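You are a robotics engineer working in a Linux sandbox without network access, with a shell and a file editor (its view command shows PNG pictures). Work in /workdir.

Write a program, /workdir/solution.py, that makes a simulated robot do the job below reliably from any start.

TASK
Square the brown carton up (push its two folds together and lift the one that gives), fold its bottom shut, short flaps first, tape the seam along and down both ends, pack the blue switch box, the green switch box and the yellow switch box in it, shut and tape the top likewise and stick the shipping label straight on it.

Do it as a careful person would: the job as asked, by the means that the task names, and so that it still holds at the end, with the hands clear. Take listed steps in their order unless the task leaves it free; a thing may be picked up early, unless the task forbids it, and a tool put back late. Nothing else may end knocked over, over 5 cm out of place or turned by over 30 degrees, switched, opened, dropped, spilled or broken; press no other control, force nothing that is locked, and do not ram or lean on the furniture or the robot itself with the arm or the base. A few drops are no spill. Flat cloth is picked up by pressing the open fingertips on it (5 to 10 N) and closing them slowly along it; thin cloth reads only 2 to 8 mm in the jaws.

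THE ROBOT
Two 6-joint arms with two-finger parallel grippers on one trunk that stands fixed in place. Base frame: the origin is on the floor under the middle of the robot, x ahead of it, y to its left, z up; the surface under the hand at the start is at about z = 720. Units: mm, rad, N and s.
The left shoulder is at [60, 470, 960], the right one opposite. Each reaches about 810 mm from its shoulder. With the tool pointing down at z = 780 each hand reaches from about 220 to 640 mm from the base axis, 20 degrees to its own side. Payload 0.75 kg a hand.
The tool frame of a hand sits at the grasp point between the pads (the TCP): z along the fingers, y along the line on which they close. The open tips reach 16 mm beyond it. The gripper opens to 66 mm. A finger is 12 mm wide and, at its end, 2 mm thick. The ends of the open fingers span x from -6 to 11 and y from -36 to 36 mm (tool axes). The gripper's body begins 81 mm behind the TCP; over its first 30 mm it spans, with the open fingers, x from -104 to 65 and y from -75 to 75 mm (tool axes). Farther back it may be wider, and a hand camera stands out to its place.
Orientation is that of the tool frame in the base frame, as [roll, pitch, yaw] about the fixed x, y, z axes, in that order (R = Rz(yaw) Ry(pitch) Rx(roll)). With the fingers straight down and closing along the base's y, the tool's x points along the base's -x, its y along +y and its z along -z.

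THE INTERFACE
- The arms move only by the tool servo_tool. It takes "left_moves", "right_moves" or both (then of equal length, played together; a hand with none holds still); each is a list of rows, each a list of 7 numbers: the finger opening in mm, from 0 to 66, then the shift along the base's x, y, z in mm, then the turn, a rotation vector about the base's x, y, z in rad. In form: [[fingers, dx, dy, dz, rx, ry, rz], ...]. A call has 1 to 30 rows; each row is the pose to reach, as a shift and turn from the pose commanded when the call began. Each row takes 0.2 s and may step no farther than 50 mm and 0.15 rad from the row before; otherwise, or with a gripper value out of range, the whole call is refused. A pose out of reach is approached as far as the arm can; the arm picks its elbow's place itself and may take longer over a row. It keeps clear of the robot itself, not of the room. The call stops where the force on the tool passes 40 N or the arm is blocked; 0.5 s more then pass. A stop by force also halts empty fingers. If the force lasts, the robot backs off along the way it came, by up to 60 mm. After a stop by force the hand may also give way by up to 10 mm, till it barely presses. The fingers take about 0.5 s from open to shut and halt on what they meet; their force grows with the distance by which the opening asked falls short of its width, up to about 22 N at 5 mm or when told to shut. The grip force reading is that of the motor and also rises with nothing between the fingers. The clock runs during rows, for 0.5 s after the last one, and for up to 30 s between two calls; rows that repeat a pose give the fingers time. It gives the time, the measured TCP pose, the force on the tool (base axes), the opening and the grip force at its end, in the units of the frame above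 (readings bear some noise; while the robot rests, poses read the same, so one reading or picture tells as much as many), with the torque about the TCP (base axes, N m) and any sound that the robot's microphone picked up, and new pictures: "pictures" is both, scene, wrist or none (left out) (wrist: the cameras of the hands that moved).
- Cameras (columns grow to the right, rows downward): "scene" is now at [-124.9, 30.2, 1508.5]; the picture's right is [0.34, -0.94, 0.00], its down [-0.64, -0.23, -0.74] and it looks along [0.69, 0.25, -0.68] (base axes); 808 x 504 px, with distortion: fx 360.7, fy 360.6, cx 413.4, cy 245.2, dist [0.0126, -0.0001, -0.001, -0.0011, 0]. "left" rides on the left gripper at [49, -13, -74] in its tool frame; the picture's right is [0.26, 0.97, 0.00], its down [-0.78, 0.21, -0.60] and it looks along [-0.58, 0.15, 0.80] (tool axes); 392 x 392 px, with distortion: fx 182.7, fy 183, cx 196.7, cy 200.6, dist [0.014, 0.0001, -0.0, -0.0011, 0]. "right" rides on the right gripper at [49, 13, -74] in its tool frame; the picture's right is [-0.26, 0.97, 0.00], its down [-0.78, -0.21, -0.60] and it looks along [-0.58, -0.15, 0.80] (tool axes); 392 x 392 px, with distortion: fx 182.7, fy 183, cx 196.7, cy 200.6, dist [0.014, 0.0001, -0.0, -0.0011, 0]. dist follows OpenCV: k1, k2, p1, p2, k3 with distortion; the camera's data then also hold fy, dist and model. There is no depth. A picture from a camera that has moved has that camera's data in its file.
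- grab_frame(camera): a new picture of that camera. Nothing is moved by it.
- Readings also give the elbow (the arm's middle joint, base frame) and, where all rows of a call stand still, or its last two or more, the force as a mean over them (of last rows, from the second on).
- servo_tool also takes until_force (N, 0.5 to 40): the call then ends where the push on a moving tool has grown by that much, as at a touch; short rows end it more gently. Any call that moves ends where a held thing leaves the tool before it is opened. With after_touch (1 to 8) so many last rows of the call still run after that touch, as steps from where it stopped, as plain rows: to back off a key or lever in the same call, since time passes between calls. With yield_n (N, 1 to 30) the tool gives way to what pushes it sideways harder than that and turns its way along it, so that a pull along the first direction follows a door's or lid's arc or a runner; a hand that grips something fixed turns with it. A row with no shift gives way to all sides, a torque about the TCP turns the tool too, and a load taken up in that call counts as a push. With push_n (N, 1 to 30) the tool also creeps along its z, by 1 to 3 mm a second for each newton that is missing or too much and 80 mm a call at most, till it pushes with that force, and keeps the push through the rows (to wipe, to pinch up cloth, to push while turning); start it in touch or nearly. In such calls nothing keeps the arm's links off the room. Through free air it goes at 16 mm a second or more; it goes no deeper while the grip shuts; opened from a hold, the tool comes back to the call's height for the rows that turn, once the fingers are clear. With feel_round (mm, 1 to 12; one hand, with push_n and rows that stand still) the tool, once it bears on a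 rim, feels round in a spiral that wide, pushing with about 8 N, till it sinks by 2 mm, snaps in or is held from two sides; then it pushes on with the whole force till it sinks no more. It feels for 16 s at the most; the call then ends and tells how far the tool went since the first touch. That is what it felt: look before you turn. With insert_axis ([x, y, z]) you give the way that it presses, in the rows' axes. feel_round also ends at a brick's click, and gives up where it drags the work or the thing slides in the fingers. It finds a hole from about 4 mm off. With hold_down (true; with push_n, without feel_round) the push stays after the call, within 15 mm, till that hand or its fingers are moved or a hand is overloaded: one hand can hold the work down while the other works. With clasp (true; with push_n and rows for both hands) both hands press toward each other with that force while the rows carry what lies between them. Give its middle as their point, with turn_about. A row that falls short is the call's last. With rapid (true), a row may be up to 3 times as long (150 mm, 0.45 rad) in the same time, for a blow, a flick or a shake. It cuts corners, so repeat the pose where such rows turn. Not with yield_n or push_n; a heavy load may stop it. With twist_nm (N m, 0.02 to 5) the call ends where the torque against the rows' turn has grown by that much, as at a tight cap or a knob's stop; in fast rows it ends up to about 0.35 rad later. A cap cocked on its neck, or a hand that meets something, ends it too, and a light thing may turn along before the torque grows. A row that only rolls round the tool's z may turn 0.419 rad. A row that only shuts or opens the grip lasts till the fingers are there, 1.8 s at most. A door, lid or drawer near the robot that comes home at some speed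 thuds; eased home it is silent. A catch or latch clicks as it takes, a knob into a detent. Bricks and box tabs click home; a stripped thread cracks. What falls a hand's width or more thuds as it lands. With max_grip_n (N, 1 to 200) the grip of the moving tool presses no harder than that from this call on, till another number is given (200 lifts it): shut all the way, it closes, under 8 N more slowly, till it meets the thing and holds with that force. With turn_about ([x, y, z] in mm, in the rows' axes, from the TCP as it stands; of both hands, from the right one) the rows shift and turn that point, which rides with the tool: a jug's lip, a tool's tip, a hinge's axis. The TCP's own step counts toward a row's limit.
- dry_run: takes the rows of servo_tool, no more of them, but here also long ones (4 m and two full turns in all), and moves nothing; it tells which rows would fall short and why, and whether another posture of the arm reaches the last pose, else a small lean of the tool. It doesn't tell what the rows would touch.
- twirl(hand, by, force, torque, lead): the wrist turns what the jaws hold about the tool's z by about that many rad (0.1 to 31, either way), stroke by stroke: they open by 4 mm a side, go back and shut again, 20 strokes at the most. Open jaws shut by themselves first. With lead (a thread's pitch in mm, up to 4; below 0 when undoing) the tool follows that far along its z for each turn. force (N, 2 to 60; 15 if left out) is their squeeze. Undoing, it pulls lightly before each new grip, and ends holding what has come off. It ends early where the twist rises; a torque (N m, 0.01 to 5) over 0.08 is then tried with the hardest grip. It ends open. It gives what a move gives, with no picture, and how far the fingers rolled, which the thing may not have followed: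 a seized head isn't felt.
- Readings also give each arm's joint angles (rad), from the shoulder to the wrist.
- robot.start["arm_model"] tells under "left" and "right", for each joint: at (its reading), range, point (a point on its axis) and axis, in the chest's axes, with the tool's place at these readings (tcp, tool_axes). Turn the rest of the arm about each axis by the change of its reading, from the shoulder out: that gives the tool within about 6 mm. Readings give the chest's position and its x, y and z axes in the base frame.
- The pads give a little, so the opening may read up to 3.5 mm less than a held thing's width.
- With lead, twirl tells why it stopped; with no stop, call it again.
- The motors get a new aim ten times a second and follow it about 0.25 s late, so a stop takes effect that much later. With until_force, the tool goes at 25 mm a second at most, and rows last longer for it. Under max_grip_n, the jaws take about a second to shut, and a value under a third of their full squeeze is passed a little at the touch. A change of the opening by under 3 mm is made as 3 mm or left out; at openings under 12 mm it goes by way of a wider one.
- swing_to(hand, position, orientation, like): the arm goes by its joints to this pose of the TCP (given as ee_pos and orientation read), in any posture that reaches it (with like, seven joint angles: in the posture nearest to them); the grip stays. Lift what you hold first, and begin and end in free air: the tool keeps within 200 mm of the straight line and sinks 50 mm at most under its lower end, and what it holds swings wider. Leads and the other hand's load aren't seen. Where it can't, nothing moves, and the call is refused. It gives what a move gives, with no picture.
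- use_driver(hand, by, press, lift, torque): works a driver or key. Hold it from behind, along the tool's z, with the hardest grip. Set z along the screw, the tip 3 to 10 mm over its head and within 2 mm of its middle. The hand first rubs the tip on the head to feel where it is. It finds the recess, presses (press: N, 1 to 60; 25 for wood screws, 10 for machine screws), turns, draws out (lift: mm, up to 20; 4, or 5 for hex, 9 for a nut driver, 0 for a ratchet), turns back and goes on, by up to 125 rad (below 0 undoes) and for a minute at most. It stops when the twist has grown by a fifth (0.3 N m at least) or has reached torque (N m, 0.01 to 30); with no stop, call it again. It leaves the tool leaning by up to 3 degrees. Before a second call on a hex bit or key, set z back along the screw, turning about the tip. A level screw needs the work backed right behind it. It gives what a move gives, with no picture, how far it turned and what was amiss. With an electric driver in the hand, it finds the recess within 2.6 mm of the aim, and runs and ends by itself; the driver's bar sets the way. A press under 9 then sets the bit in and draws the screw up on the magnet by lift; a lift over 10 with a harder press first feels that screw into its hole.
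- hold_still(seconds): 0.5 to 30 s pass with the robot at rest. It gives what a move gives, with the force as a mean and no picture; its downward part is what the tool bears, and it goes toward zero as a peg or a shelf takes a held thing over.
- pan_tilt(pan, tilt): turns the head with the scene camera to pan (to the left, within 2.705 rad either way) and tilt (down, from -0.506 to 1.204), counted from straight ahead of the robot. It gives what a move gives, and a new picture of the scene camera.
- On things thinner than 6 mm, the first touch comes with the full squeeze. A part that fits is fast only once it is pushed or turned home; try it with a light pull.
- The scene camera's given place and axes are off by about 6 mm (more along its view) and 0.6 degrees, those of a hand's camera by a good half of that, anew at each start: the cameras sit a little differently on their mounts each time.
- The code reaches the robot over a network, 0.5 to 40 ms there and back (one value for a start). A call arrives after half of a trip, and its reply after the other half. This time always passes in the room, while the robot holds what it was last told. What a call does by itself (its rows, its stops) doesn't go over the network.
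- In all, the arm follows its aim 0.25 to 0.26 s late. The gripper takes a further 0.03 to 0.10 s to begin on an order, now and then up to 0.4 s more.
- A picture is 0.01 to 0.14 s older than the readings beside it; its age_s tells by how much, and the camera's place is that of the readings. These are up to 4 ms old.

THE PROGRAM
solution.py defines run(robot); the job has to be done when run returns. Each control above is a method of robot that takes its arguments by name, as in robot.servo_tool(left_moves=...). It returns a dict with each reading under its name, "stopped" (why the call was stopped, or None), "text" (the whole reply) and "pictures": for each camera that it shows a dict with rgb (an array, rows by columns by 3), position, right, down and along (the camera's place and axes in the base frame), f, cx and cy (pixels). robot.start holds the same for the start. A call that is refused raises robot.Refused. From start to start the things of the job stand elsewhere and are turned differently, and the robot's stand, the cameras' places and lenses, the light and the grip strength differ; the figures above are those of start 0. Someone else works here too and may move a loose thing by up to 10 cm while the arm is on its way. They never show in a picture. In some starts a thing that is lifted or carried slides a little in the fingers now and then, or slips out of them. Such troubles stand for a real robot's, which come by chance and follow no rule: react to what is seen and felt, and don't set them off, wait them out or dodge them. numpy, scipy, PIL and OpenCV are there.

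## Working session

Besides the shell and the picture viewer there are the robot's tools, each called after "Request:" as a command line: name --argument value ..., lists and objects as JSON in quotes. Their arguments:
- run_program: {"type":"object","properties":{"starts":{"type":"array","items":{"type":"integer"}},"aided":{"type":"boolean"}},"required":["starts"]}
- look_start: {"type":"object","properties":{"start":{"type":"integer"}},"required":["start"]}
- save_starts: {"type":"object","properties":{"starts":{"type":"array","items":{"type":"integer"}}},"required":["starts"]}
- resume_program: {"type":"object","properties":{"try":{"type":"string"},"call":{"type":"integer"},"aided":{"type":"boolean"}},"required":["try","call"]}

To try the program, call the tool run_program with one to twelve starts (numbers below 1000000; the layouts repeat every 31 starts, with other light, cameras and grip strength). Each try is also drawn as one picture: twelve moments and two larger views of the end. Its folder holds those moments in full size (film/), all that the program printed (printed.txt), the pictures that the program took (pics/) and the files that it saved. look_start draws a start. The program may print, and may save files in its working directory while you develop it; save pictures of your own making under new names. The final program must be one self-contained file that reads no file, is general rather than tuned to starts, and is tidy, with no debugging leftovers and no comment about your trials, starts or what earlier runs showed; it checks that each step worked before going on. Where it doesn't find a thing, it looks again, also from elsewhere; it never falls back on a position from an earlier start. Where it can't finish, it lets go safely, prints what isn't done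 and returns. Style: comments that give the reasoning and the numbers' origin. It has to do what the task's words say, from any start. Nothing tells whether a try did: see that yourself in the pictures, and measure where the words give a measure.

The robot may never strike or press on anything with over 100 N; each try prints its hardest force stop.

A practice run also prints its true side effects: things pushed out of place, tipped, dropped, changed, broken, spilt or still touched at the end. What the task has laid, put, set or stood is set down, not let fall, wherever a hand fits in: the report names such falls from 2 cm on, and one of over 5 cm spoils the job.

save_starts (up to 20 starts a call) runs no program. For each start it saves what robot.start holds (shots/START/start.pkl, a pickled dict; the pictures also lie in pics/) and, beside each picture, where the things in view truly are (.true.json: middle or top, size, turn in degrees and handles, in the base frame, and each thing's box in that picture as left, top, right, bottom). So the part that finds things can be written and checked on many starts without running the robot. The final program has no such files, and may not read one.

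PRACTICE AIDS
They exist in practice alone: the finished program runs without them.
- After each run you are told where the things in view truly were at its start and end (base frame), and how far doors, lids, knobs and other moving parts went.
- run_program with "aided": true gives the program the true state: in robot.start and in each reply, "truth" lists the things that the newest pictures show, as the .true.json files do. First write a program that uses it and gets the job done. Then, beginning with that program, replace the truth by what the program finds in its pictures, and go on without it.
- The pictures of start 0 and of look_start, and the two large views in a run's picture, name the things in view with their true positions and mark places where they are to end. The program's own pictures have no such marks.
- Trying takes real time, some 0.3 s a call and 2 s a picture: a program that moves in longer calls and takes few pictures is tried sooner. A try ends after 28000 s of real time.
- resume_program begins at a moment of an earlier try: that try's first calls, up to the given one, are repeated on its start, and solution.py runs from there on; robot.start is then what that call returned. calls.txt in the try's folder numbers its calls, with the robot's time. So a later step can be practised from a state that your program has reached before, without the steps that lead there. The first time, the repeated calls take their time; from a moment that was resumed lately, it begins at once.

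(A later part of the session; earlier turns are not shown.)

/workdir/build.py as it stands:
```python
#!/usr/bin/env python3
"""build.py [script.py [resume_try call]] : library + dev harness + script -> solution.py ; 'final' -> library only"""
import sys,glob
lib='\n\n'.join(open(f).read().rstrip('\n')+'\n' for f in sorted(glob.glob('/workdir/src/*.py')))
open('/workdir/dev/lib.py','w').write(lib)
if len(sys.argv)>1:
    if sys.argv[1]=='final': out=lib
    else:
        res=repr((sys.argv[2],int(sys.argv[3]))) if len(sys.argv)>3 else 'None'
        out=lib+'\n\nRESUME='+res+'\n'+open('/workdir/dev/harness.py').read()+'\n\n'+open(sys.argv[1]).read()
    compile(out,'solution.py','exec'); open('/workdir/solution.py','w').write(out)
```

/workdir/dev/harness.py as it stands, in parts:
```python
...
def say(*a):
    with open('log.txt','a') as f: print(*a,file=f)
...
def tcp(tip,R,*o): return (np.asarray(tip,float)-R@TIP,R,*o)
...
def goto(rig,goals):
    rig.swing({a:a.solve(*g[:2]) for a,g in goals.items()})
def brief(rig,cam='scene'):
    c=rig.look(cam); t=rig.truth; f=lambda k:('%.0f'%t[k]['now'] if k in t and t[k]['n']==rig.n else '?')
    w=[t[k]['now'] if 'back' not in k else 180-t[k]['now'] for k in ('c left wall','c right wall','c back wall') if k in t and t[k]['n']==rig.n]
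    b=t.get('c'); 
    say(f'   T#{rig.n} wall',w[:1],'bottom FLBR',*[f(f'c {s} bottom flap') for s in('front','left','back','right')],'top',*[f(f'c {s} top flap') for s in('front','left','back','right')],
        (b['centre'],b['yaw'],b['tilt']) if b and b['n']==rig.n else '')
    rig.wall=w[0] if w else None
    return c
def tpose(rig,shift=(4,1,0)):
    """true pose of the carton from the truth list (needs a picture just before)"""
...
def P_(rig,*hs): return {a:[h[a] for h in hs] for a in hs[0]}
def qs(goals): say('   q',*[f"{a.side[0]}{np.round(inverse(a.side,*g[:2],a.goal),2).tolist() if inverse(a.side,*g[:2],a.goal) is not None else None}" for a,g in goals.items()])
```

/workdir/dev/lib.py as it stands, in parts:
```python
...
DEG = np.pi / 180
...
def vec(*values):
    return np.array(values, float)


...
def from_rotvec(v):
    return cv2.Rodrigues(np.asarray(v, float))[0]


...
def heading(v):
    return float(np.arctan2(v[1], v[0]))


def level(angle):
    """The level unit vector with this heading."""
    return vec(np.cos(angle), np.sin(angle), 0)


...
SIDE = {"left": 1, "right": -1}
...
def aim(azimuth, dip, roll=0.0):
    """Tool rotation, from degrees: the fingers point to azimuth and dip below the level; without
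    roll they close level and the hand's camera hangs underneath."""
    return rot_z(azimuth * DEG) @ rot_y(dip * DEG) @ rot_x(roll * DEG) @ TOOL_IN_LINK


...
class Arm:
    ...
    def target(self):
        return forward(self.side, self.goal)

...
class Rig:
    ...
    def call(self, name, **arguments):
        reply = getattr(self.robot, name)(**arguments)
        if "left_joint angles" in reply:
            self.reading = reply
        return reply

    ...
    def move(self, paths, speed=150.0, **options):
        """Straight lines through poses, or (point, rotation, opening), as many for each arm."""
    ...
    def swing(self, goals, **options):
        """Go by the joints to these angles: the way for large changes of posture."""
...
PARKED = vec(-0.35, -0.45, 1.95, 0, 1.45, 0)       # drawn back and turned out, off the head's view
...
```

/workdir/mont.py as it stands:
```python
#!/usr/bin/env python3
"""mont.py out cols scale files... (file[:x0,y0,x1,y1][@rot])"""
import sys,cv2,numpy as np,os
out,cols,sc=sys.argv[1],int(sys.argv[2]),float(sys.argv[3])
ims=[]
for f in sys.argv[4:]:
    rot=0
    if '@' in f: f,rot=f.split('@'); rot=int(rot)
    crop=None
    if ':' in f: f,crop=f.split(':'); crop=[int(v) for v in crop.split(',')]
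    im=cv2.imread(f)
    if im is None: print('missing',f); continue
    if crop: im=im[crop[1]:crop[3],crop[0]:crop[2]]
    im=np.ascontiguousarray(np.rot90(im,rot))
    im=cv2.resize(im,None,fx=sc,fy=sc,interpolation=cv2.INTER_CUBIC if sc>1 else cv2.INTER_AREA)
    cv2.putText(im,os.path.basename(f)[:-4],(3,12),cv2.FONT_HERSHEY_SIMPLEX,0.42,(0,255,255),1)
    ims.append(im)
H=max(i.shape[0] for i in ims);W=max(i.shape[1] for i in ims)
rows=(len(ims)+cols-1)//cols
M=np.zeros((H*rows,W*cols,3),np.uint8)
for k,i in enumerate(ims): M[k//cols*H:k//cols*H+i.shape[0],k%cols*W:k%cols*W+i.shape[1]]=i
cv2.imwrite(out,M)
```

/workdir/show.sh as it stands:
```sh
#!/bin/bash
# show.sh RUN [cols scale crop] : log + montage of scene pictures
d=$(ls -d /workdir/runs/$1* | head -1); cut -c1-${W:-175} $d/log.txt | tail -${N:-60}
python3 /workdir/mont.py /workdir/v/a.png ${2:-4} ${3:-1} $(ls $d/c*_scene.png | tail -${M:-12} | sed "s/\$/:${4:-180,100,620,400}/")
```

View /workdir/start0/pics/000_scene.png

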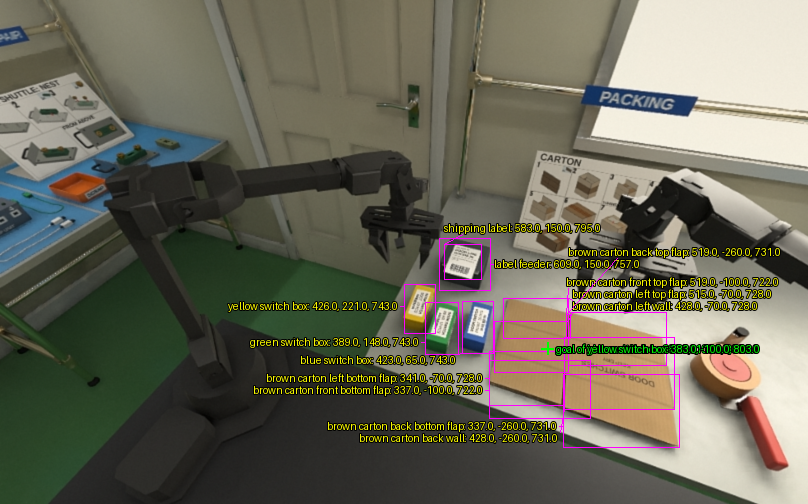

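```bash
cd /workdir; cat > dev/s8.py <<'E'
def main(rig):
    L,A=rig.arms
    brief(rig); (p0,Rc),w,fl=tpose(rig); az=heading(Rc[:,0]); mid=p0+Rc[:,2]*81; mid[2]=898; t=level(az); say(mid,az/DEG)
    def hand(arm,a,r=62,out=0,dip=None):
        s=-SIDE[arm.side]; dip=dip or min(3+a*0.75,36 if s<0 else 60); a=a*DEG
        tip=mid+s*t*(111.5-r*np.sin(a)+(3+out)*np.cos(a))+Z*(r*np.cos(a)+(3+out)*np.sin(a))
        return tcp(tip,aim(az/DEG+(0 if s<0 else 180),dip),66)
    both=lambda *a,**k:{x:hand(x,*a,**k) for x in rig.arms}
    def off():
        rig.move(P_(rig,both(70),both(45),both(20),both(0,out=20)),80); brief(rig); rig.call('hold_still',seconds=5); brief(rig)
    off()
    rig.move(P_(rig,*[both(a) for a in (0,20,45,70,90)]),80)
    rig.move({A:[hand(A,110,55,dip=70)],L:[hand(L,110,45,dip=45)]},40); brief(rig)
    rig.move({A:[hand(A,130,45,dip=80)],L:[hand(L,120,40,dip=45)]},40); brief(rig)
    rig.move({A:[hand(A,110,55,dip=70)],L:[hand(L,110,45,dip=45)]},60)
    off()
E
python3 build.py dev/s8.py 030_start1 155
```

```text
(no output)
```

Request:
resume_program --try "030_start1" --call 155 --aided true

```text
start 1: the program ran to its end; ended at 193 s after 15 calls; force stops 0; side effects: none; picture: runs/031_start1/film.png
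truly, at the start (base frame, mm): blue switch box middle [446.0, 123.0, 743.0], turned 10.0 degrees; brown carton inside top [331.0, -77.0, 803.0], turned -87.0 degrees; green switch box middle [434.0, 207.0, 743.0], turned 2.0 degrees; yellow switch box middle [428.0, 296.0, 743.0], turned 9.0 degrees; shipping label middle [609.0, 221.0, 795.0], turned -105.0 degrees; brown carton left wall middle [373.0, -44.0, 728.0], turned to 2.0 degrees (shut 90.0, open 0.0); brown carton left bottom flap middle [286.0, -49.0, 728.0], turned to 0.0 degrees (shut 90.0, open 0.0); brown carton front bottom flap middle [284.0, -80.0, 722.0], turned to 0.0 degrees (shut 90.0, open 0.0); brown carton left top flap middle [461.0, -39.0, 728.0], turned to 0.0 degrees (shut 90.0, open 0.0); brown carton front top flap middle [466.0, -69.0, 722.0], turned to 0.0 degrees (shut 90.0, open 0.0); brown carton back wall middle [385.0, -234.0, 731.0], turned to 178.0 degrees (shut 90.0, open 0.0); brown carton back bottom flap middle [293.0, -239.0, 731.0], turned to 0.0 degrees (shut 90.0, open 0.0); brown carton back top flap middle [476.0, -229.0, 731.0], turned to 0.0 degrees (shut 90.0, open 0.0); label feeder middle [634.0, 214.0, 757.0], turned -105.0 degrees
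truly, at the end (base frame, mm): brown carton middle [318.0, -224.0, 851.0], turned -90.0 degrees; blue switch box middle [446.0, 123.0, 743.0], turned 10.0 degrees; brown carton inside top [400.0, -224.0, 896.0], turned -90.0 degrees; green switch box middle [434.0, 207.0, 743.0], turned 2.0 degrees; yellow switch box middle [428.0, 296.0, 743.0], turned 9.0 degrees; shipping label middle [609.0, 221.0, 795.0], turned -105.0 degrees; brown carton right bottom flap middle [400.0, -301.0, 916.0], turned to 63.9 degrees (shut 90.0, open 0.0); brown carton left bottom flap middle [399.0, -149.0, 919.0], turned to 59.6 degrees (shut 90.0, open 0.0); brown carton right wall middle [400.0, -337.0, 851.0], turned to 88.9 degrees (shut 90.0, open 0.0); brown carton left wall middle [400.0, -114.0, 851.0], turned to 88.9 degrees (shut 90.0, open 0.0); brown carton back bottom flap middle [482.0, -227.0, 943.0], turned to 0.0 degrees (shut 90.0, open 0.0); brown carton front bottom flap middle [318.0, -224.0, 943.0], turned to 0.6 degrees (shut 90.0, open 0.0); brown carton back wall middle [482.0, -227.0, 851.0], turned to 91.1 degrees (shut 90.0, open 0.0); brown carton left top flap middle [400.0, -114.0, 764.0], turned to -0.0 degrees (shut 90.0, open 0.0); red tape gun middle [449.0, -437.0, 749.0], turned -5.0 degrees; brown carton front top flap middle [319.0, -224.0, 760.0], turned to 1.1 degrees (shut 90.0, open 0.0)
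truly, parts that move: brown carton left wall turns from 90 (shut) to 0 (open) degrees: 2 at the start, 2 to 93.6 on the way, 88.9 at the end; brown carton left bottom flap turns from 90 (shut) to 0 (open) degrees: 0 at the start, 0 to 109.9 on the way, 59.6 at the end; brown carton front bottom flap turns from 90 (shut) to 0 (open) degrees: 0 at the start, 0 to 0.6 on the way, 0.6 at the end; brown carton left top flap turns from 90 (shut) to 0 (open) degrees: 0 at the start, 0 to 0 on the way, -0 at the end; brown carton front top flap turns from 90 (shut) to 0 (open) degrees: 0 at the start, 0 to 1.1 on the way, 1.1 at the end; brown carton back wall turns from 90 (shut) to 0 (open) degrees: 178 at the start, 86.4 to 178 on the way, 91.1 at the end; brown carton back bottom flap turns from 90 (shut) to 0 (open) degrees: 0 at the start, 0 to 0 on the way, 0 at the end; brown carton back top flap turns from 90 (shut) to 0 (open) degrees: 0 at the start, 0 to 2 on the way, 1.3 at the end
```

```bash
cd /workdir; W=130 ./show.sh 031 4 0.9 200,70,620,400
```

```text
   T#156 wall [90.7] bottom FLBR 1 86 0 91 top ? -0 2 -0 ([316.0, -222.0, 851.0], -90.0, 90)
[ 403.6 -220.6  898. ] -89.72906133918708
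#157 t167.8 l tip[405.2 -86.1 962.7] e[2.2 0.  2.7] a[-0.  -0.5  0.1] F[ 1.5 -2.1  0.6] w65.6 
#157 t167.8 r tip[ 403.2 -353.8  958.6] e[-1.   1.3 -1.3] a[-0.1 -0.2 -0. ] F[-2.   0.9  0.2] w66.0 
   T#158 wall [90.8] bottom FLBR 1 42 0 45 top ? -0 ? -0 ([316.0, -222.0, 851.0], -90.0, 90)
   T#160 wall [90.8] bottom FLBR 1 42 0 45 top ? -0 ? -0 ([316.0, -222.0, 851.0], -90.0, 90)
#161 t178.1 l tip[ 404.8 -171.3  907.9] e[ 1.4 -0.1  6.8] a[-0.4  0.2  0.6] F[-4.3  5.2  3.2] w65.6 
#161 t178.1 r tip[ 407.2 -272.   903.1] e[ 3.2 -1.9  2.1] a[ 0.1 -0.5 -0.4] F[-1.3 -1.7  4.2] w66.0 
#162 t179.8 r tip[ 404.7 -274.7  885.8] e[0.8 4.6 3.7] a[ 0.4 -0.2 -0.2] F[-1.5  2.3  3.5] w65.9 
#162 t179.8 l tip[ 402.5 -156.1  893.8] e[-0.8 -3.4  8.2] a[-1.2  0.2  0.4] F[-2.2  2.3  4.1] w65.6 
   T#163 wall [90.3] bottom FLBR 1 103 0 107 top ? -0 1 -0 ([317.0, -223.0, 851.0], -90.0, 90)
#164 t181.6 r tip[ 403.4 -288.8  873.2] e[-0.6  6.8  1.8] a[ 0.8 -0.  -0.4] F[-3.2  3.1  1.3] w66.0 
#164 t181.6 l tip[ 399.7 -150.8  895.7] e[-3.6 -5.2 14.8] a[-1.5 -0.2  0.1] F[ 5.4 -7.4  3.8] w65.6 
   T#165 wall [89.1] bottom FLBR 1 103 0 124 top ? -0 1 -0 ([316.0, -223.0, 851.0], -90.0, 90)
#166 t182.9 r tip[ 405.4 -279.8  885.5] e[ 1.4 -0.3  3.5] a[-0.2 -0.6 -0.1] F[2.8 0.3 2.4] w66.0 
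#166 t182.9 l tip[ 400.8 -154.6  890.8] e[-2.4 -2.   5.2] a[-0.7 -0.  -0.1] F[-4.3  5.3  3.1] w65.6 
#167 t187.8 l tip[402.2 -87.5 961.7] e[-0.7 -1.4  1.6] a[-0.2 -0.3 -0.1] F[ 0.5 -1.8 -0.1] w65.6 
#167 t187.8 r tip[ 403.8 -354.1  958.7] e[-0.4  1.1 -1.2] a[-0.3  0.  -0. ] F[-0.6  0.8  0.6] w66.0 
   T#168 wall [88.9] bottom FLBR 1 60 0 64 top ? -0 ? -0 ([318.0, -224.0, 851.0], -90.0, 90)
   T#170 wall [88.9] bottom FLBR 1 60 0 64 top ? -0 ? -0 ([318.0, -224.0, 851.0], -90.0, 90)
real time 51 cpu 1
```

View /workdir/v/a.png

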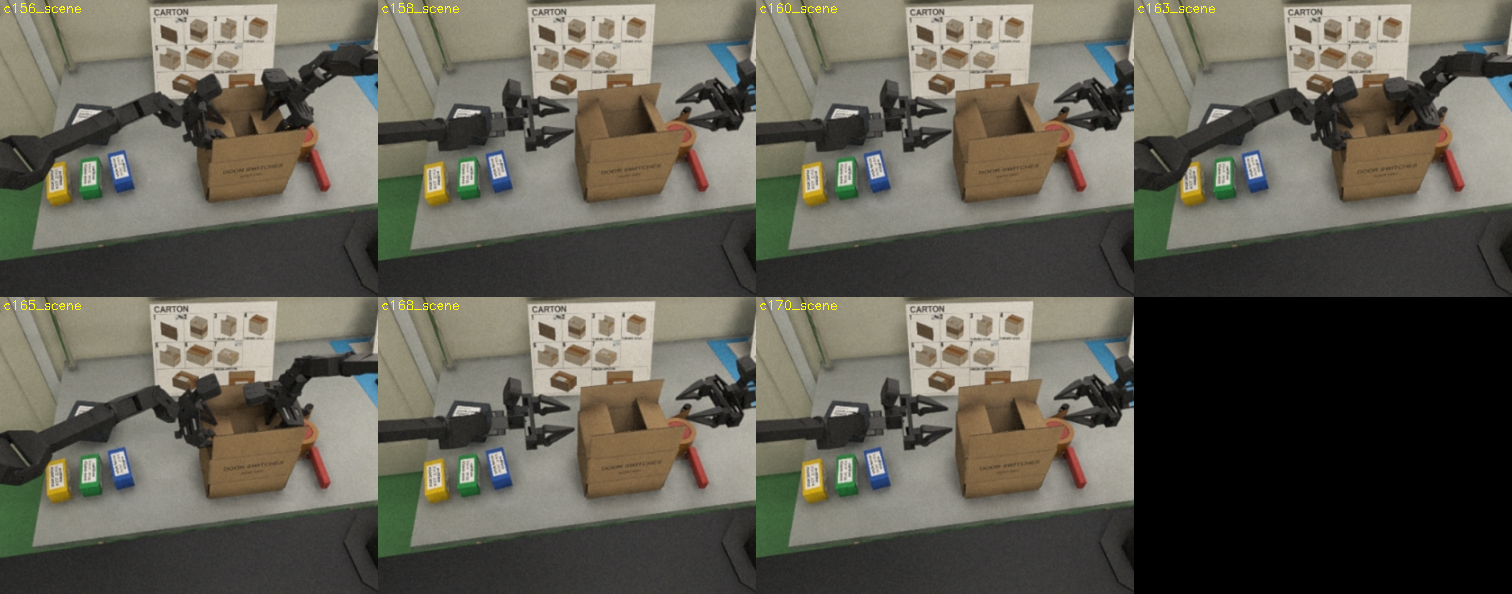

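```bash
cd /workdir; cat > dev/s9.py <<'E'
def main(rig):
    L,A=rig.arms
    brief(rig); (p0,Rc),w,fl=tpose(rig); az=heading(Rc[:,0]); mid=p0+Rc[:,2]*81; mid[2]=902; t=level(az); n=level(az+np.pi/2); say(mid,az/DEG)
    def hand(arm,a,r=66,out=0,dip=None):
        s=-SIDE[arm.side]; dip=dip or (30+a*0.09 if s<0 else 35+a*0.2); along=s*30*max(0,a-45)/45; a=a*DEG
        tip=mid+along*t+s*n*(81.5-r*np.sin(a)+(5+out)*np.cos(a))+Z*(r*np.cos(a)+(5+out)*np.sin(a))
        return tcp(tip,aim(az/DEG+(30 if s<0 else 210),dip),0)
    both=lambda *a,**k:{x:hand(x,*a,**k) for x in rig.arms}
    h=both(0,out=25); qs(h); qs(both(90)); L.opening=A.opening=0
    rig.move({x:[(x.target[0]+Z*70,x.target[1])] for x in rig.arms})
    goto(rig,{x:(v[0]+Z*60,v[1]) for x,v in h.items()}); rig.move(P_(rig,h))
    for aa in ((0,),(10,),(20,),(30,),(45,),(60,75),(90,),(95,)):
        rig.move(P_(rig,*[both(a) for a in aa]),40); say(aa); brief(rig)
        if rig.wall<75 or rig.wall>105: return
    rig.move(P_(rig,*[both(a) for a in (75,60,45,30,15)]),60); brief(rig)
E
python3 build.py dev/s9.py 031_start1 170
```

```text
(no output)
```

Request:
resume_program --try "031_start1" --call 170 --aided true

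```text
start 1: the program ran to its end; ended at 215 s after 22 calls; force stops 2, the hardest at 43 N; side effects: ship carton back bottom is still touched; ship carton front bottom is still touched; picture: runs/032_start1/film.png
truly, at the start (base frame, mm): blue switch box middle [446.0, 123.0, 743.0], turned 10.0 degrees; brown carton inside top [331.0, -77.0, 803.0], turned -87.0 degrees; green switch box middle [434.0, 207.0, 743.0], turned 2.0 degrees; yellow switch box middle [428.0, 296.0, 743.0], turned 9.0 degrees; shipping label middle [609.0, 221.0, 795.0], turned -105.0 degrees; brown carton left wall middle [373.0, -44.0, 728.0], turned to 2.0 degrees (shut 90.0, open 0.0); brown carton left bottom flap middle [286.0, -49.0, 728.0], turned to 0.0 degrees (shut 90.0, open 0.0); brown carton front bottom flap middle [284.0, -80.0, 722.0], turned to 0.0 degrees (shut 90.0, open 0.0); brown carton left top flap middle [461.0, -39.0, 728.0], turned to 0.0 degrees (shut 90.0, open 0.0); brown carton front top flap middle [466.0, -69.0, 722.0], turned to 0.0 degrees (shut 90.0, open 0.0); brown carton back wall middle [385.0, -234.0, 731.0], turned to 178.0 degrees (shut 90.0, open 0.0); brown carton back bottom flap middle [293.0, -239.0, 731.0], turned to 0.0 degrees (shut 90.0, open 0.0); brown carton back top flap middle [476.0, -229.0, 731.0], turned to 0.0 degrees (shut 90.0, open 0.0); label feeder middle [634.0, 214.0, 757.0], turned -105.0 degrees
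truly, at the end (base frame, mm): brown carton middle [275.0, -255.0, 851.0], turned -86.0 degrees; blue switch box middle [446.0, 123.0, 743.0], turned 10.0 degrees; brown carton inside top [357.0, -250.0, 896.0], turned -86.0 degrees; green switch box middle [434.0, 207.0, 743.0], turned 2.0 degrees; yellow switch box middle [428.0, 296.0, 743.0], turned 9.0 degrees; shipping label middle [609.0, 221.0, 795.0], turned -105.0 degrees; brown carton front bottom flap middle [278.0, -255.0, 943.0], turned to 4.0 degrees (shut 90.0, open 0.0); brown carton back bottom flap middle [435.0, -244.0, 943.0], turned to 4.1 degrees (shut 90.0, open 0.0); brown carton left bottom flap middle [352.0, -173.0, 919.0], turned to 59.5 degrees (shut 90.0, open 0.0); brown carton back wall middle [438.0, -244.0, 851.0], turned to 89.9 degrees (shut 90.0, open 0.0); brown carton right bottom flap middle [361.0, -325.0, 916.0], turned to 63.8 degrees (shut 90.0, open 0.0); brown carton left wall middle [350.0, -138.0, 851.0], turned to 90.1 degrees (shut 90.0, open 0.0); brown carton right wall middle [364.0, -361.0, 851.0], turned to 90.1 degrees (shut 90.0, open 0.0); brown carton front top flap middle [275.0, -255.0, 760.0], turned to 0.4 degrees (shut 90.0, open 0.0); brown carton back top flap middle [438.0, -244.0, 760.0], turned to 0.2 degrees (shut 90.0, open 0.0); brown carton left top flap middle [350.0, -138.0, 764.0], turned to -0.0 degrees (shut 90.0, open 0.0)
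truly, parts that move: brown carton left wall turns from 90 (shut) to 0 (open) degrees: 2 at the start, 2 to 90.8 on the way, 90.1 at the end; brown carton left bottom flap turns from 90 (shut) to 0 (open) degrees: 0 at the start, 0 to 109.9 on the way, 59.5 at the end; brown carton front bottom flap turns from 90 (shut) to 0 (open) degrees: 0 at the start, 0 to 4.9 on the way, 4 at the end; brown carton left top flap turns from 90 (shut) to 0 (open) degrees: 0 at the start, 0 to 0 on the way, -0 at the end; brown carton front top flap turns from 90 (shut) to 0 (open) degrees: 0 at the start, 0 to 2.6 on the way, 0.4 at the end; brown carton back wall turns from 90 (shut) to 0 (open) degrees: 178 at the start, 89.2 to 178 on the way, 89.9 at the end; brown carton back bottom flap turns from 90 (shut) to 0 (open) degrees: 0 at the start, 0 to 5.2 on the way, 4.1 at the end; brown carton back top flap turns from 90 (shut) to 0 (open) degrees: 0 at the start, -1.3 to 0.2 on the way, 0.2 at the end
```

```bash
cd /workdir; W=130 ./show.sh 032 5 0.9 250,70,590,370
```

```text
   T#171 wall [88.9] bottom FLBR 1 60 0 64 top ? -0 ? -0 ([318.0, -224.0, 851.0], -90.0, 90)
[ 404.8 -223.   902. ] -90.07166728661704
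   q l[1.31, 0.79, 0.95, -0.57, 0.43, 0.67] r[0.17, 0.78, 0.91, 0.91, 1.78, -1.88]
   q l[1.13, 0.93, 0.8, -0.13, 0.51, 0.16] r[0.25, 0.39, 1.65, 0.63, 1.36, -2.07]
#172 t194.5 l tip[ 403.4  -86.2 1030.3] e[ 0.5 -0.1  0.3] a[-0.   0.2 -0.2] F[-0.1 -0.4 -1.7] w0.0 
#172 t194.5 r tip[ 404.1 -354.4 1030.8] e[-0.1  0.8  0.9] a[-0.4 -0.  -0.2] F[ 0.4  0.3 -2.6] w0.0 
#173 t197.3 l tip[ 287.9 -222.5 1023.8] e[-5.3  0.4 -4.2] a[ 0.2  0.1 -0.2] F[-1.5  4.3 -0.8] w0.0 
#173 t197.3 r tip[ 514.7 -225.6 1028.7] e[-1.6 -2.4  0.8] a[-0.3 -0.1  0.1] F[-6.5 -1.  -2. ] w0.0 
#174 t198.5 l tip[ 290.3 -222.   967. ] e[-2.9  0.9 -1. ] a[-0.1  0.1 -0.2] F[ 0.1 -1.5  1.3] w0.0 
#174 t198.5 r tip[ 514.9 -225.1  965.7] e[-1.3 -1.9 -2.3] a[-0.1 -0.1  0.1] F[-3.1 -1.   0. ] w0.0 
#175 t199.8 l tip[ 316.8 -221.4  966.1] e[-1.4  1.5 -1.8] a[ 0.2  0.2 -0.2] F[-2.7  7.  -0.1] w0.0 
#175 t199.8 r tip[ 492.5 -224.7  968.3] e[ 1.2 -1.6  0.3] a[-0.1 -0.1  0.1] F[ 6.1  1.4 -0.3] w0.0 
(0,)
   T#176 wall [88.8] bottom FLBR 1 60 0 64 top 1 -0 ? -0 ([318.0, -224.0, 852.0], -90.0, 90)
#177 t200.7 l tip[ 315.1 -227.6  966.8] e[-14.5  -4.6  -1. ] a[ 0.2  0.1 -1.2] F[-3.9  6.7 -0.6] w0.0 
#177 t200.7 r tip[ 483.1 -226.3  968. ] e[ 3.3 -3.2  0.1] a[ 0.  -0.  -0.3] F[8.7 1.2 0.9] w0.0 
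(10,)
   T#178 wall [88.6] bottom FLBR 3 60 3 64 top 1 -0 ? -0 ([315.0, -228.0, 851.0], -89.0, 90)
#179 t201.7 l tip[ 313.4 -232.1  965.4] e[-27.3  -8.9  -0.4] a[-0.1 -0.  -2.2] F[-6.5  7.6  0. ] w0.0 
#179 t201.7 r tip[ 475.5 -228.   968.2] e[ 6.8 -5.1  2.5] a[ 0.2 -0.6 -1.3] F[10.   1.4  0.4] w0.0 
(20,)
   T#180 wall [89.7] bottom FLBR 4 60 5 64 top 1 -0 ? -0 ([310.0, -232.0, 851.0], -89.0, 90)
#181 t202.7 l tip[ 306.3 -240.   966.2] e[-44.9 -16.6   4.4] a[-0.5  0.4 -3.8] F[-10.8  10.1   1.5] w0.0 
#181 t202.7 r tip[ 469.3 -232.1  968. ] e[11.2 -9.3  6.3] a[ 0.6 -1.  -2.1] F[13.5  0.8  3. ] w0.0 
(30,)
   T#182 wall [89.7] bottom FLBR 5 60 5 64 top 1 -0 ? -0 ([303.0, -240.0, 851.0], -87.0, 90)
#183 t203.8 l tip[ 297.6 -250.4  966.2] e[-67.6 -26.6  13.7] a[-1.8  0.9 -5. ] F[-14.7  13.2   7. ] w0.0 
#183 t203.8 r tip[ 462.5 -236.3  967.4] e[ 18.2 -13.9  15.2] a[ 1.3 -2.5 -3.9] F[18.7  0.7  8.9] w0.0 
(45,)
   T#184 wall [89.8] bottom FLBR 5 60 5 64 top 2 -0 ? -0 ([295.0, -250.0, 851.0], -85.0, 90)
#185 t205.6 l tip[ 280.8 -250.8  968.5] e[0. 0. 0.] a[0. 0. 0.] F[-3.2  8.7 -0.4] w0.0 stopped in row 6 (left hand): the arm was b
#185 t205.6 r tip[ 451.  -239.6  968.2] e[0. 0. 0.] a[0. 0. 0.] F[-2.3 -1.   0. ] w0.0 stopped in row 6 (left hand): the arm was b
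(60, 75)
   T#186 wall [89.7] bottom FLBR 3 60 5 64 top 0 -0 -1 ? ([282.0, -250.0, 851.0], -86.0, 90)
#187 t209.1 l tip[ 276.4 -245.4  957.9] e[0. 0. 0.] a[0. 0. 0.] F[-3.   6.  -0.8] w0.0 stopped in row 16 (right hand): the force o
#187 t209.1 r tip[ 450.2 -241.6  964.3] e[0. 0. 0.] a[0. 0. 0.] F[-0.4  0.8 -0.1] w0.0 stopped in row 16 (right hand): the force o
(90,)
   T#188 wall [89.7] bottom FLBR 4 60 5 64 top 2 -0 -1 ? ([279.0, -250.0, 851.0], -87.0, 90)
#189 t212.6 l tip[ 274.7 -241.5  955.5] e[0. 0. 0.] a[0. 0. 0.] F[-1.9  5.1  0.1] w0.0 stopped in row 15 (right hand): the force o
#189 t212.6 r tip[ 450.  -243.   962.9] e[0. 0. 0.] a[0. 0. 0.] F[1.  0.6 0.9] w0.0 stopped in row 15 (right hand): the force on t
(95,)
   T#190 wall [89.7] bottom FLBR 4 60 5 64 top 3 -0 -1 ? ([278.0, -249.0, 851.0], -87.0, 90)
#191 t215.3 l tip[ 272.9 -250.4  960.3] e[0. 0. 0.] a[0. 0. 0.] F[ 0.2 -2.8  0.3] w0.0 stopped in row 11 (left hand): the arm was 
#191 t215.3 r tip[ 448.5 -245.8  962.6] e[0. 0. 0.] a[0. 0. 0.] F[4.  0.8 3.1] w0.0 stopped in row 11 (left hand): the arm was blo
   T#192 wall [90.1] bottom FLBR 4 60 4 64 top 0 -0 0 ? ([275.0, -255.0, 851.0], -86.0, 90)
real time 57 cpu 1
```

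View /workdir/v/a.png

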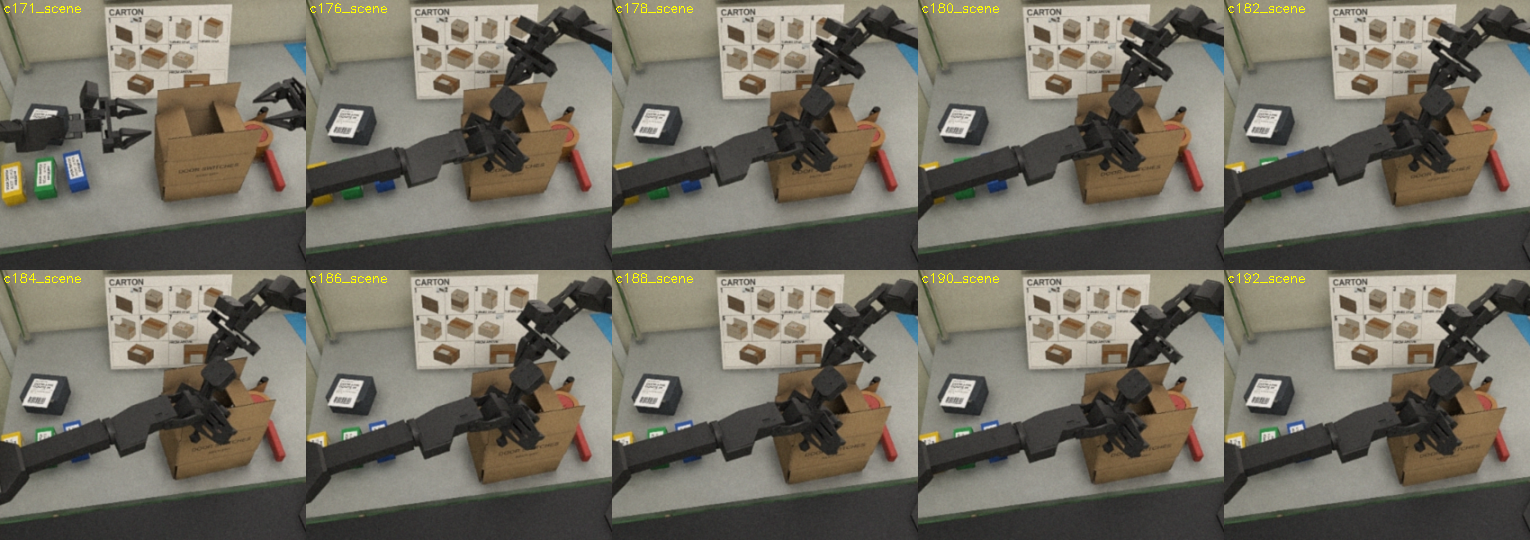

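```bash
cd /workdir; cat > dev/s10.py <<'E'
def main(rig):
    L,A=rig.arms
    mid=vec(403.6,-220.6,898); az=-89.73*DEG; t=level(az)
    def hand(arm,a,r=62,out=0,dip=None):
        s=-SIDE[arm.side]; dip=dip or min(3+a*0.75,36 if s<0 else 60); a=a*DEG
        tip=mid+s*t*(111.5-r*np.sin(a)+(3+out)*np.cos(a))+Z*(r*np.cos(a)+(3+out)*np.sin(a))
        return tcp(tip,aim(az/DEG+(0 if s<0 else 180),dip),66)
    both=lambda *a,**k:{x:hand(x,*a,**k) for x in rig.arms}
    rig.call('hold_still',seconds=30); brief(rig)
    rig.move({A:[hand(A,110,55,dip=70)],L:[hand(L,110,45,dip=45)]},60)
    rig.move(P_(rig,both(70),both(45),both(20),both(0,out=20)),80); brief(rig)
    rig.swing({L:PARKED})
    def pinch(op,h,dip=80): return tcp(mid+t*(111.5+6-op/2)+Z*h,aim(az/DEG+180,dip,90),op)
    qs({A:pinch(66,60)})
    rig.move({A:[(A.target[0]+Z*70,A.target[1])]}); goto(rig,{A:pinch(66,90)})
    for op,h in ((66,0),(66,-28),(45,-28),(30,-28),(18,-28),(10,-28)):
        rig.move({A:[pinch(op,h)]},60); brief(rig)
    rig.move({A:[pinch(66,-28),pinch(66,80)]},60); brief(rig)
E
cat > dev/s11.py <<'E'
def main(rig):
    L,A=rig.arms
    brief(rig); (p0,Rc),w,fl=tpose(rig); az=heading(Rc[:,0]); mid=p0+Rc[:,2]*81; mid[2]=902; t=level(az); n=level(az+np.pi/2); say(mid,az/DEG)
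    def hand(arm,b,inn,up,op,off=0,dip=32):
        s=-SIDE[arm.side]; T=from_rotvec(-s*t*b*DEG)
        T=from_rotvec(np.cross(Z,-s*n)*b*DEG)
        return tcp(mid+s*n*81.5+s*t*(111.5-inn)+T@(Z*up-s*n*off),T@aim(az/DEG+(0 if s<0 else 180),dip),op)
    both=lambda *a,**k:{x:hand(x,*a,**k) for x in rig.arms}
    qs(both(0,55,0,10)); qs(both(60,55,8,10))
    rig.move(P_(rig,both(0,-40,60,40,8)),100); rig.move(P_(rig,both(0,-20,50,40,8)),100); brief(rig)
    for a in ((0,45,45,40,8),(0,55,20,40,8),(0,55,0,40,8),(0,55,0,8),(20,55,2,8),(40,55,6,8),(60,50,14,8),(70,35,35,8)):
        rig.move(P_(rig,both(*a)),50); say(a); brief(rig)
        if rig.wall<75 or rig.wall>105: return
    rig.move(P_(rig,both(60,20,45,20),both(50,-25,60,20)),60); brief(rig)
E
python3 build.py dev/s10.py 031_start1 165
```

```text
(no output)
```

Request:
resume_program --try "031_start1" --call 165 --aided true

```text
start 1: the program ran to its end; ended at 242 s after 22 calls; force stops 1, the hardest at 40 N; side effects: none; picture: runs/033_start1/film.png
truly, at the start (base frame, mm): blue switch box middle [446.0, 123.0, 743.0], turned 10.0 degrees; brown carton inside top [331.0, -77.0, 803.0], turned -87.0 degrees; green switch box middle [434.0, 207.0, 743.0], turned 2.0 degrees; yellow switch box middle [428.0, 296.0, 743.0], turned 9.0 degrees; shipping label middle [609.0, 221.0, 795.0], turned -105.0 degrees; brown carton left wall middle [373.0, -44.0, 728.0], turned to 2.0 degrees (shut 90.0, open 0.0); brown carton left bottom flap middle [286.0, -49.0, 728.0], turned to 0.0 degrees (shut 90.0, open 0.0); brown carton front bottom flap middle [284.0, -80.0, 722.0], turned to 0.0 degrees (shut 90.0, open 0.0); brown carton left top flap middle [461.0, -39.0,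 728.0], turned to 0.0 degrees (shut 90.0, open 0.0); brown carton front top flap middle [466.0, -69.0, 722.0], turned to 0.0 degrees (shut 90.0, open 0.0); brown carton back wall middle [385.0, -234.0, 731.0], turned to 178.0 degrees (shut 90.0, open 0.0); brown carton back bottom flap middle [293.0, -239.0, 731.0], turned to 0.0 degrees (shut 90.0, open 0.0); brown carton back top flap middle [476.0, -229.0, 731.0], turned to 0.0 degrees (shut 90.0, open 0.0); label feeder middle [634.0, 214.0, 757.0], turned -105.0 degrees
truly, at the end (base frame, mm): brown carton middle [332.0, -219.0, 851.0], turned -91.0 degrees; blue switch box middle [446.0, 123.0, 743.0], turned 10.0 degrees; brown carton inside top [413.0, -221.0, 896.0], turned -91.0 degrees; green switch box middle [434.0, 207.0, 743.0], turned 2.0 degrees; yellow switch box middle [428.0, 296.0, 743.0], turned 9.0 degrees; shipping label middle [609.0, 221.0, 795.0], turned -105.0 degrees; brown carton right bottom flap middle [413.0, -296.0, 903.0], turned to 83.1 degrees (shut 90.0, open 0.0); brown carton front bottom flap middle [332.0, -219.0, 943.0], turned to 0.6 degrees (shut 90.0, open 0.0); brown carton back bottom flap middle [495.0, -229.0, 943.0], turned to 0.0 degrees (shut 90.0, open 0.0); brown carton right wall middle [411.0, -336.0, 851.0], turned to 87.6 degrees (shut 90.0, open 0.0); brown carton left bottom flap middle [413.0, -148.0, 917.0], turned to 62.7 degrees (shut 90.0, open 0.0); brown carton back wall middle [495.0, -229.0, 851.0], turned to 92.4 degrees (shut 90.0, open 0.0); brown carton left wall middle [416.0, -112.0, 851.0], turned to 87.6 degrees (shut 90.0, open 0.0); brown carton front top flap middle [332.0, -219.0, 760.0], turned to 1.1 degrees (shut 90.0, open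 0.0); brown carton back top flap middle [495.0, -229.0, 760.0], turned to -0.4 degrees (shut 90.0, open 0.0); red tape gun middle [449.0, -437.0, 749.0], turned -5.0 degrees
truly, parts that move: brown carton left wall turns from 90 (shut) to 0 (open) degrees: 2 at the start, 2 to 90.8 on the way, 87.6 at the end; brown carton left bottom flap turns from 90 (shut) to 0 (open) degrees: 0 at the start, 0 to 110.7 on the way, 62.7 at the end; brown carton front bottom flap turns from 90 (shut) to 0 (open) degrees: 0 at the start, 0 to 0.6 on the way, 0.6 at the end; brown carton left top flap turns from 90 (shut) to 0 (open) degrees: 0 at the start, 0 to 0 on the way, -0 at the end; brown carton front top flap turns from 90 (shut) to 0 (open) degrees: 0 at the start, -1.1 to 1.9 on the way, 1.1 at the end; brown carton back wall turns from 90 (shut) to 0 (open) degrees: 178 at the start, 89.2 to 178 on the way, 92.4 at the end; brown carton back bottom flap turns from 90 (shut) to 0 (open) degrees: 0 at the start, 0 to 0 on the way, 0 at the end; brown carton back top flap turns from 90 (shut) to 0 (open) degrees: 0 at the start, -0.4 to 0 on the way, -0.4 at the end
```

```bash
cd /workdir; W=130 ./show.sh 033 5 0.9 250,70,590,370; python3 build.py dev/s11.py 031_start1 160
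```

```text
   T#167 wall [89.1] bottom FLBR 1 100 0 126 top 2 -0 ? -0 ([317.0, -224.0, 851.0], -90.0, 90)
#168 t213.5 r tip[ 405.4 -279.8  883.9] e[ 1.4 -0.4  1.9] a[-0.3 -0.4  0. ] F[2.5 0.9 0.5] w66.0 
#168 t213.5 l tip[ 400.9 -154.3  889.5] e[-2.4 -1.8  4. ] a[-0.7 -0.2 -0.1] F[-4.8  4.9  2.4] w65.6 
#169 t218.3 l tip[402.4 -87.2 959.5] e[-0.6 -1.1 -0.4] a[ 0.2 -0.4 -0. ] F[ 1.  -1.7 -0.7] w65.6 
#169 t218.3 r tip[ 403.9 -354.7  958.9] e[-0.3  0.4 -1. ] a[-0.1 -0.3  0.2] F[-1.8  0.9  1.2] w66.0 
   T#170 wall [88.8] bottom FLBR 1 63 0 76 top ? -0 ? -0 ([318.0, -226.0, 851.0], -90.0, 90)
#171 t224.5 l tip[ 307.7  558.5 1066.7] e[ 2.5 -1.   1.7] a[ 0.  -0.3 -0.3] F[2.8 0.6 1.3] w65.6 
   q r[0.35, 0.07, 1.78, 0.17, 1.23, 0.29]
#172 t225.6 r tip[ 403.7 -354.3 1030.3] e[-0.5  0.8  0.3] a[-0.1 -0.2 -0.1] F[ 0.8  0.  -2.4] w66.0 
#173 t230.6 r tip[ 404.6 -305.6  988.8] e[ 0.6 -0.5  0.8] a[ 0.1 -0.1  0.3] F[ 0.1  0.1 -1.2] w66.0 
#174 t232.7 r tip[ 404.7 -305.5  905.9] e[ 0.5 -0.6  7.9] a[ 0.4 -0.9  0. ] F[-0.6 -1.4 15.4] w65.8 
   T#175 wall [88.8] bottom FLBR 1 63 0 80 top -1 ? ? -0 ([321.0, -226.0, 851.0], -90.0, 90)
#176 t234.1 r tip[ 421.9 -305.3  905.4] e[0. 0. 0.] a[0. 0. 0.] F[-0.2  1.   6.9] w65.8 stopped in row 3 (right hand): the force o
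   T#177 wall [88.6] bottom FLBR 1 63 0 80 top -1 ? ? -0 ([338.0, -225.0, 851.0], -90.0, 91)
#178 t235.5 r tip[ 419.7 -309.2  902.4] e[14.3  5.8 32.4] a[ 1.9 -4.7 -0.5] F[ 2.2 -0.4 36.5] w44.1 
   T#179 wall [87.6] bottom FLBR 1 63 0 81 top 0 ? ? -0 ([332.0, -218.0, 853.0], -87.0, 90)
#180 t236.7 r tip[ 417.9 -318.7  900.8] e[12.6  3.9 30.9] a[ 1.8 -4.4 -0.5] F[ 4.8  0.2 26.6] w29.4 
   T#181 wall [87.7] bottom FLBR 1 63 0 83 top 2 ? ? -0 ([330.0, -220.0, 854.0], -87.0, 90)
#182 t237.5 r tip[ 418.2 -323.9  899.5] e[12.9  4.7 29.5] a[ 1.7 -4.3 -0.5] F[ 1.6  0.6 25. ] w18.1 
   T#183 wall [87.7] bottom FLBR 1 63 0 85 top 2 ? ? -0 ([331.0, -219.0, 854.0], -87.0, 90)
#184 t238.8 r tip[ 417.7 -328.   898.7] e[12.4  4.6 28.8] a[ 1.6 -4.2 -0.4] F[ 4.6 -0.4 24.6] w10.6 
   T#185 wall [87.6] bottom FLBR 1 63 0 88 top 2 ? ? -0 ([330.0, -220.0, 855.0], -87.0, 90)
#186 t241.7 r tip[ 405.7 -304.9  985.1] e[1.6 0.1 7.1] a[ 0.3 -0.5  0.2] F[ 0.9  0.5 -3. ] w65.6 
   T#187 wall [87.6] bottom FLBR 1 63 0 83 top 1 ? ? -0 ([332.0, -219.0, 851.0], -91.0, 90)
real time 105 cpu 1
```

Request:
resume_program --try "031_start1" --call 160 --aided true

```text
start 1: the program ran to its end; ended at 184 s after 14 calls; force stops 0; side effects: ship carton back is still touched; ship carton front bottom is still touched; ship carton left bottom is still touched; ship carton back bottom is still touched; ship carton right bottom is still touched; picture: runs/034_start1/film.png
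truly, at the start (base frame, mm): blue switch box middle [446.0, 123.0, 743.0], turned 10.0 degrees; brown carton inside top [331.0, -77.0, 803.0], turned -87.0 degrees; green switch box middle [434.0, 207.0, 743.0], turned 2.0 degrees; yellow switch box middle [428.0, 296.0, 743.0], turned 9.0 degrees; shipping label middle [609.0, 221.0, 795.0], turned -105.0 degrees; brown carton left wall middle [373.0, -44.0, 728.0], turned to 2.0 degrees (shut 90.0, open 0.0); brown carton left bottom flap middle [286.0, -49.0, 728.0], turned to 0.0 degrees (shut 90.0, open 0.0); brown carton front bottom flap middle [284.0, -80.0, 722.0], turned to 0.0 degrees (shut 90.0, open 0.0); brown carton left top flap middle [461.0, -39.0, 728.0], turned to 0.0 degrees (shut 90.0, open 0.0); brown carton front top flap middle [466.0, -69.0, 722.0], turned to 0.0 degrees (shut 90.0, open 0.0); brown carton back wall middle [385.0, -234.0, 731.0], turned to 178.0 degrees (shut 90.0, open 0.0); brown carton back bottom flap middle [293.0, -239.0, 731.0], turned to 0.0 degrees (shut 90.0, open 0.0); brown carton back top flap middle [476.0, -229.0, 731.0], turned to 0.0 degrees (shut 90.0, open 0.0); label feeder middle [634.0, 214.0, 757.0], turned -105.0 degrees
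truly, at the end (base frame, mm): brown carton middle [317.0, -221.0, 851.0], turned -93.0 degrees; blue switch box middle [446.0, 123.0, 743.0], turned 10.0 degrees; brown carton inside top [399.0, -225.0, 896.0], turned -93.0 degrees; green switch box middle [434.0, 207.0, 743.0], turned 2.0 degrees; yellow switch box middle [428.0, 296.0, 743.0], turned 9.0 degrees; shipping label middle [609.0, 221.0, 795.0], turned -105.0 degrees; brown carton front bottom flap middle [322.0, -221.0, 942.0], turned to 6.9 degrees (shut 90.0, open 0.0); brown carton back bottom flap middle [475.0, -224.0, 942.0], turned to 8.3 degrees (shut 90.0, open 0.0); brown carton right bottom flap middle [394.0, -294.0, 899.0], turned to 88.7 degrees (shut 90.0, open 0.0); brown carton left bottom flap middle [404.0, -151.0, 902.0], turned to 84.0 degrees (shut 90.0, open 0.0); brown carton back wall middle [481.0, -225.0, 851.0], turned to 88.4 degrees (shut 90.0, open 0.0); brown carton right wall middle [393.0, -334.0, 851.0], turned to 91.6 degrees (shut 90.0, open 0.0); brown carton left wall middle [405.0, -111.0, 851.0], turned to 91.6 degrees (shut 90.0, open 0.0); brown carton front top flap middle [317.0, -221.0, 760.0], turned to 0.1 degrees (shut 90.0, open 0.0); brown carton left top flap middle [405.0, -111.0, 764.0], turned to -0.0 degrees (shut 90.0, open 0.0); red tape gun middle [449.0, -437.0, 749.0], turned -5.0 degrees
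truly, parts that move: brown carton left wall turns from 90 (shut) to 0 (open) degrees: 2 at the start, 2 to 91.9 on the way, 91.6 at the end; brown carton left bottom flap turns from 90 (shut) to 0 (open) degrees: 0 at the start, 0 to 86.1 on the way, 84 at the end; brown carton front bottom flap turns from 90 (shut) to 0 (open) degrees: 0 at the start, 0 to 6.9 on the way, 6.9 at the end; brown carton left top flap turns from 90 (shut) to 0 (open) degrees: 0 at the start, 0 to 0 on the way, -0 at the end; brown carton front top flap turns from 90 (shut) to 0 (open) degrees: 0 at the start, 0 to 0.6 on the way, 0.1 at the end; brown carton back wall turns from 90 (shut) to 0 (open) degrees: 178 at the start, 88.1 to 178 on the way, 88.4 at the end; brown carton back bottom flap turns from 90 (shut) to 0 (open) degrees: 0 at the start, 0 to 8.3 on the way, 8.3 at the end; brown carton back top flap turns from 90 (shut) to 0 (open) degrees: 0 at the start, 0 to 0 on the way, 0 at the end
```

```bash
cd /workdir; W=130 ./show.sh 034 4 1.1 250,70,590,370
```

```text
   T#161 wall [90.8] bottom FLBR 1 42 0 45 top ? -0 ? -0 ([316.0, -222.0, 851.0], -90.0, 90)
[ 402.5 -220.6  902. ] -89.79771531885389
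   q l[1.05, 0.75, 1.24, -1.99, -0.48, 1.74] r[0.03, 0.46, 1.76, 1.12, 1.22, -2.14]
   q l[0.89, 1.1, 0.75, -1.74, -1.13, 2.51] r[0.04, 0.36, 2.24, 1.89, 1.07, 2.57]
#162 t175.3 l tip[327.5 -70.3 959.6] e[-0.9 -0.9 -2.5] a[-0.2  0.3 -0. ] F[ 0.1 -0.5 -1.7] w39.6 
#162 t175.3 r tip[ 475.1 -370.1  963.1] e[-1.5  1.8  1.1] a[ 0.1  0.  -0.2] F[-2.2  0.4 -0.7] w40.0 
#163 t176.2 l tip[327.3 -86.9 949.5] e[-1.2  2.4 -2.4] a[ 0.3 -0.3 -0.3] F[-2.7  2.8  0.2] w39.6 
#163 t176.2 r tip[ 476.2 -352.2  951.2] e[-0.3 -0.3 -0.7] a[-0.1 -0.3 -0. ] F[ 0.  -0.4  0.6] w40.0 
   T#164 wall [90.8] bottom FLBR 1 42 0 45 top 0 -0 ? -0 ([316.0, -222.0, 851.0], -90.0, 90)
#165 t178.2 l tip[ 326.3 -152.1  945.5] e[-2.4  2.3 -1.4] a[ 0.1  0.1 -0.2] F[-3.2  4.6  0.1] w39.5 
#165 t178.2 r tip[ 474.2 -288.4  946.6] e[-2.  -1.6 -0.4] a[0.1 0.2 0. ] F[ 0.8 -1.2 -0.5] w40.0 
(0, 45, 45, 40, 8)
   T#166 wall [90.6] bottom FLBR 1 43 0 45 top 0 -0 ? -0 ([316.0, -224.0, 851.0], -90.0, 90)
#167 t179.3 l tip[ 328.7 -163.   926.6] e[-0.1  1.4  4.6] a[-0.2 -0.2 -0. ] F[-2.5  3.8  3.2] w39.6 
#167 t179.3 r tip[ 477.2 -277.   924.3] e[ 0.9 -0.2  2.3] a[ 0.2  0.2 -0.4] F[0.2 0.2 3.4] w40.0 
(0, 55, 20, 40, 8)
   T#168 wall [90.5] bottom FLBR 1 66 0 70 top 0 -0 ? -0 ([316.0, -224.0, 851.0], -89.0, 90)
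#169 t180.3 l tip[ 329.3 -166.7  908.7] e[ 0.4 -2.2  6.5] a[-0.8 -0.5 -0. ] F[ 0.4 -0.6  4.6] w39.6 
#169 t180.3 r tip[ 478.2 -274.9  905.3] e[2.  1.9 3.2] a[ 0.4  0.1 -0.3] F[1.5 0.  5.3] w40.0 
(0, 55, 0, 40, 8)
   T#170 wall [90.5] bottom FLBR 1 86 0 90 top 0 -0 ? -0 ([316.0, -224.0, 851.0], -89.0, 90)
#171 t181.5 l tip[ 318.3 -166.4  906.7] e[-2.5 -1.9  4.7] a[-0.3 -0.3 -0.5] F[ 3.3 -5.6 -0.6] w7.2 
#171 t181.5 r tip[ 485.5 -277.3  903.5] e[ 1.2 -0.4  1.4] a[ 0.1 -0.1 -0.3] F[-4.4 -0.4  3.6] w8.1 
(0, 55, 0, 8)
   T#172 wall [91.9] bottom FLBR 0 83 0 87 top 1 -0 ? -0 ([316.0, -222.0, 851.0], -92.0, 90)
#173 t184.4 l tip[ 321.2 -165.   909. ] e[-0.3 -0.5  5.1] a[-0.6 -0.7 -0.3] F[-4.1  6.3  3.7] w7.7 
#173 t184.4 r tip[ 482.8 -278.8  905.1] e[-0.7 -1.9  1.2] a[ 0.   0.6 -0.6] F[ 2.1 -1.4 -0.5] w8.1 
(20, 55, 2, 8)
   T#174 wall [91.6] bottom FLBR 7 84 8 89 top 0 -0 ? -0 ([317.0, -221.0, 851.0], -93.0, 90)
  File "solution.py", line 838, in main
  File "solution.py", line 284, in move
  File "solution.py", line 209, in solve
<run_path>.Failed: the right hand cannot reach [ 475. -289.  915.]

real time 29 cpu 1
```

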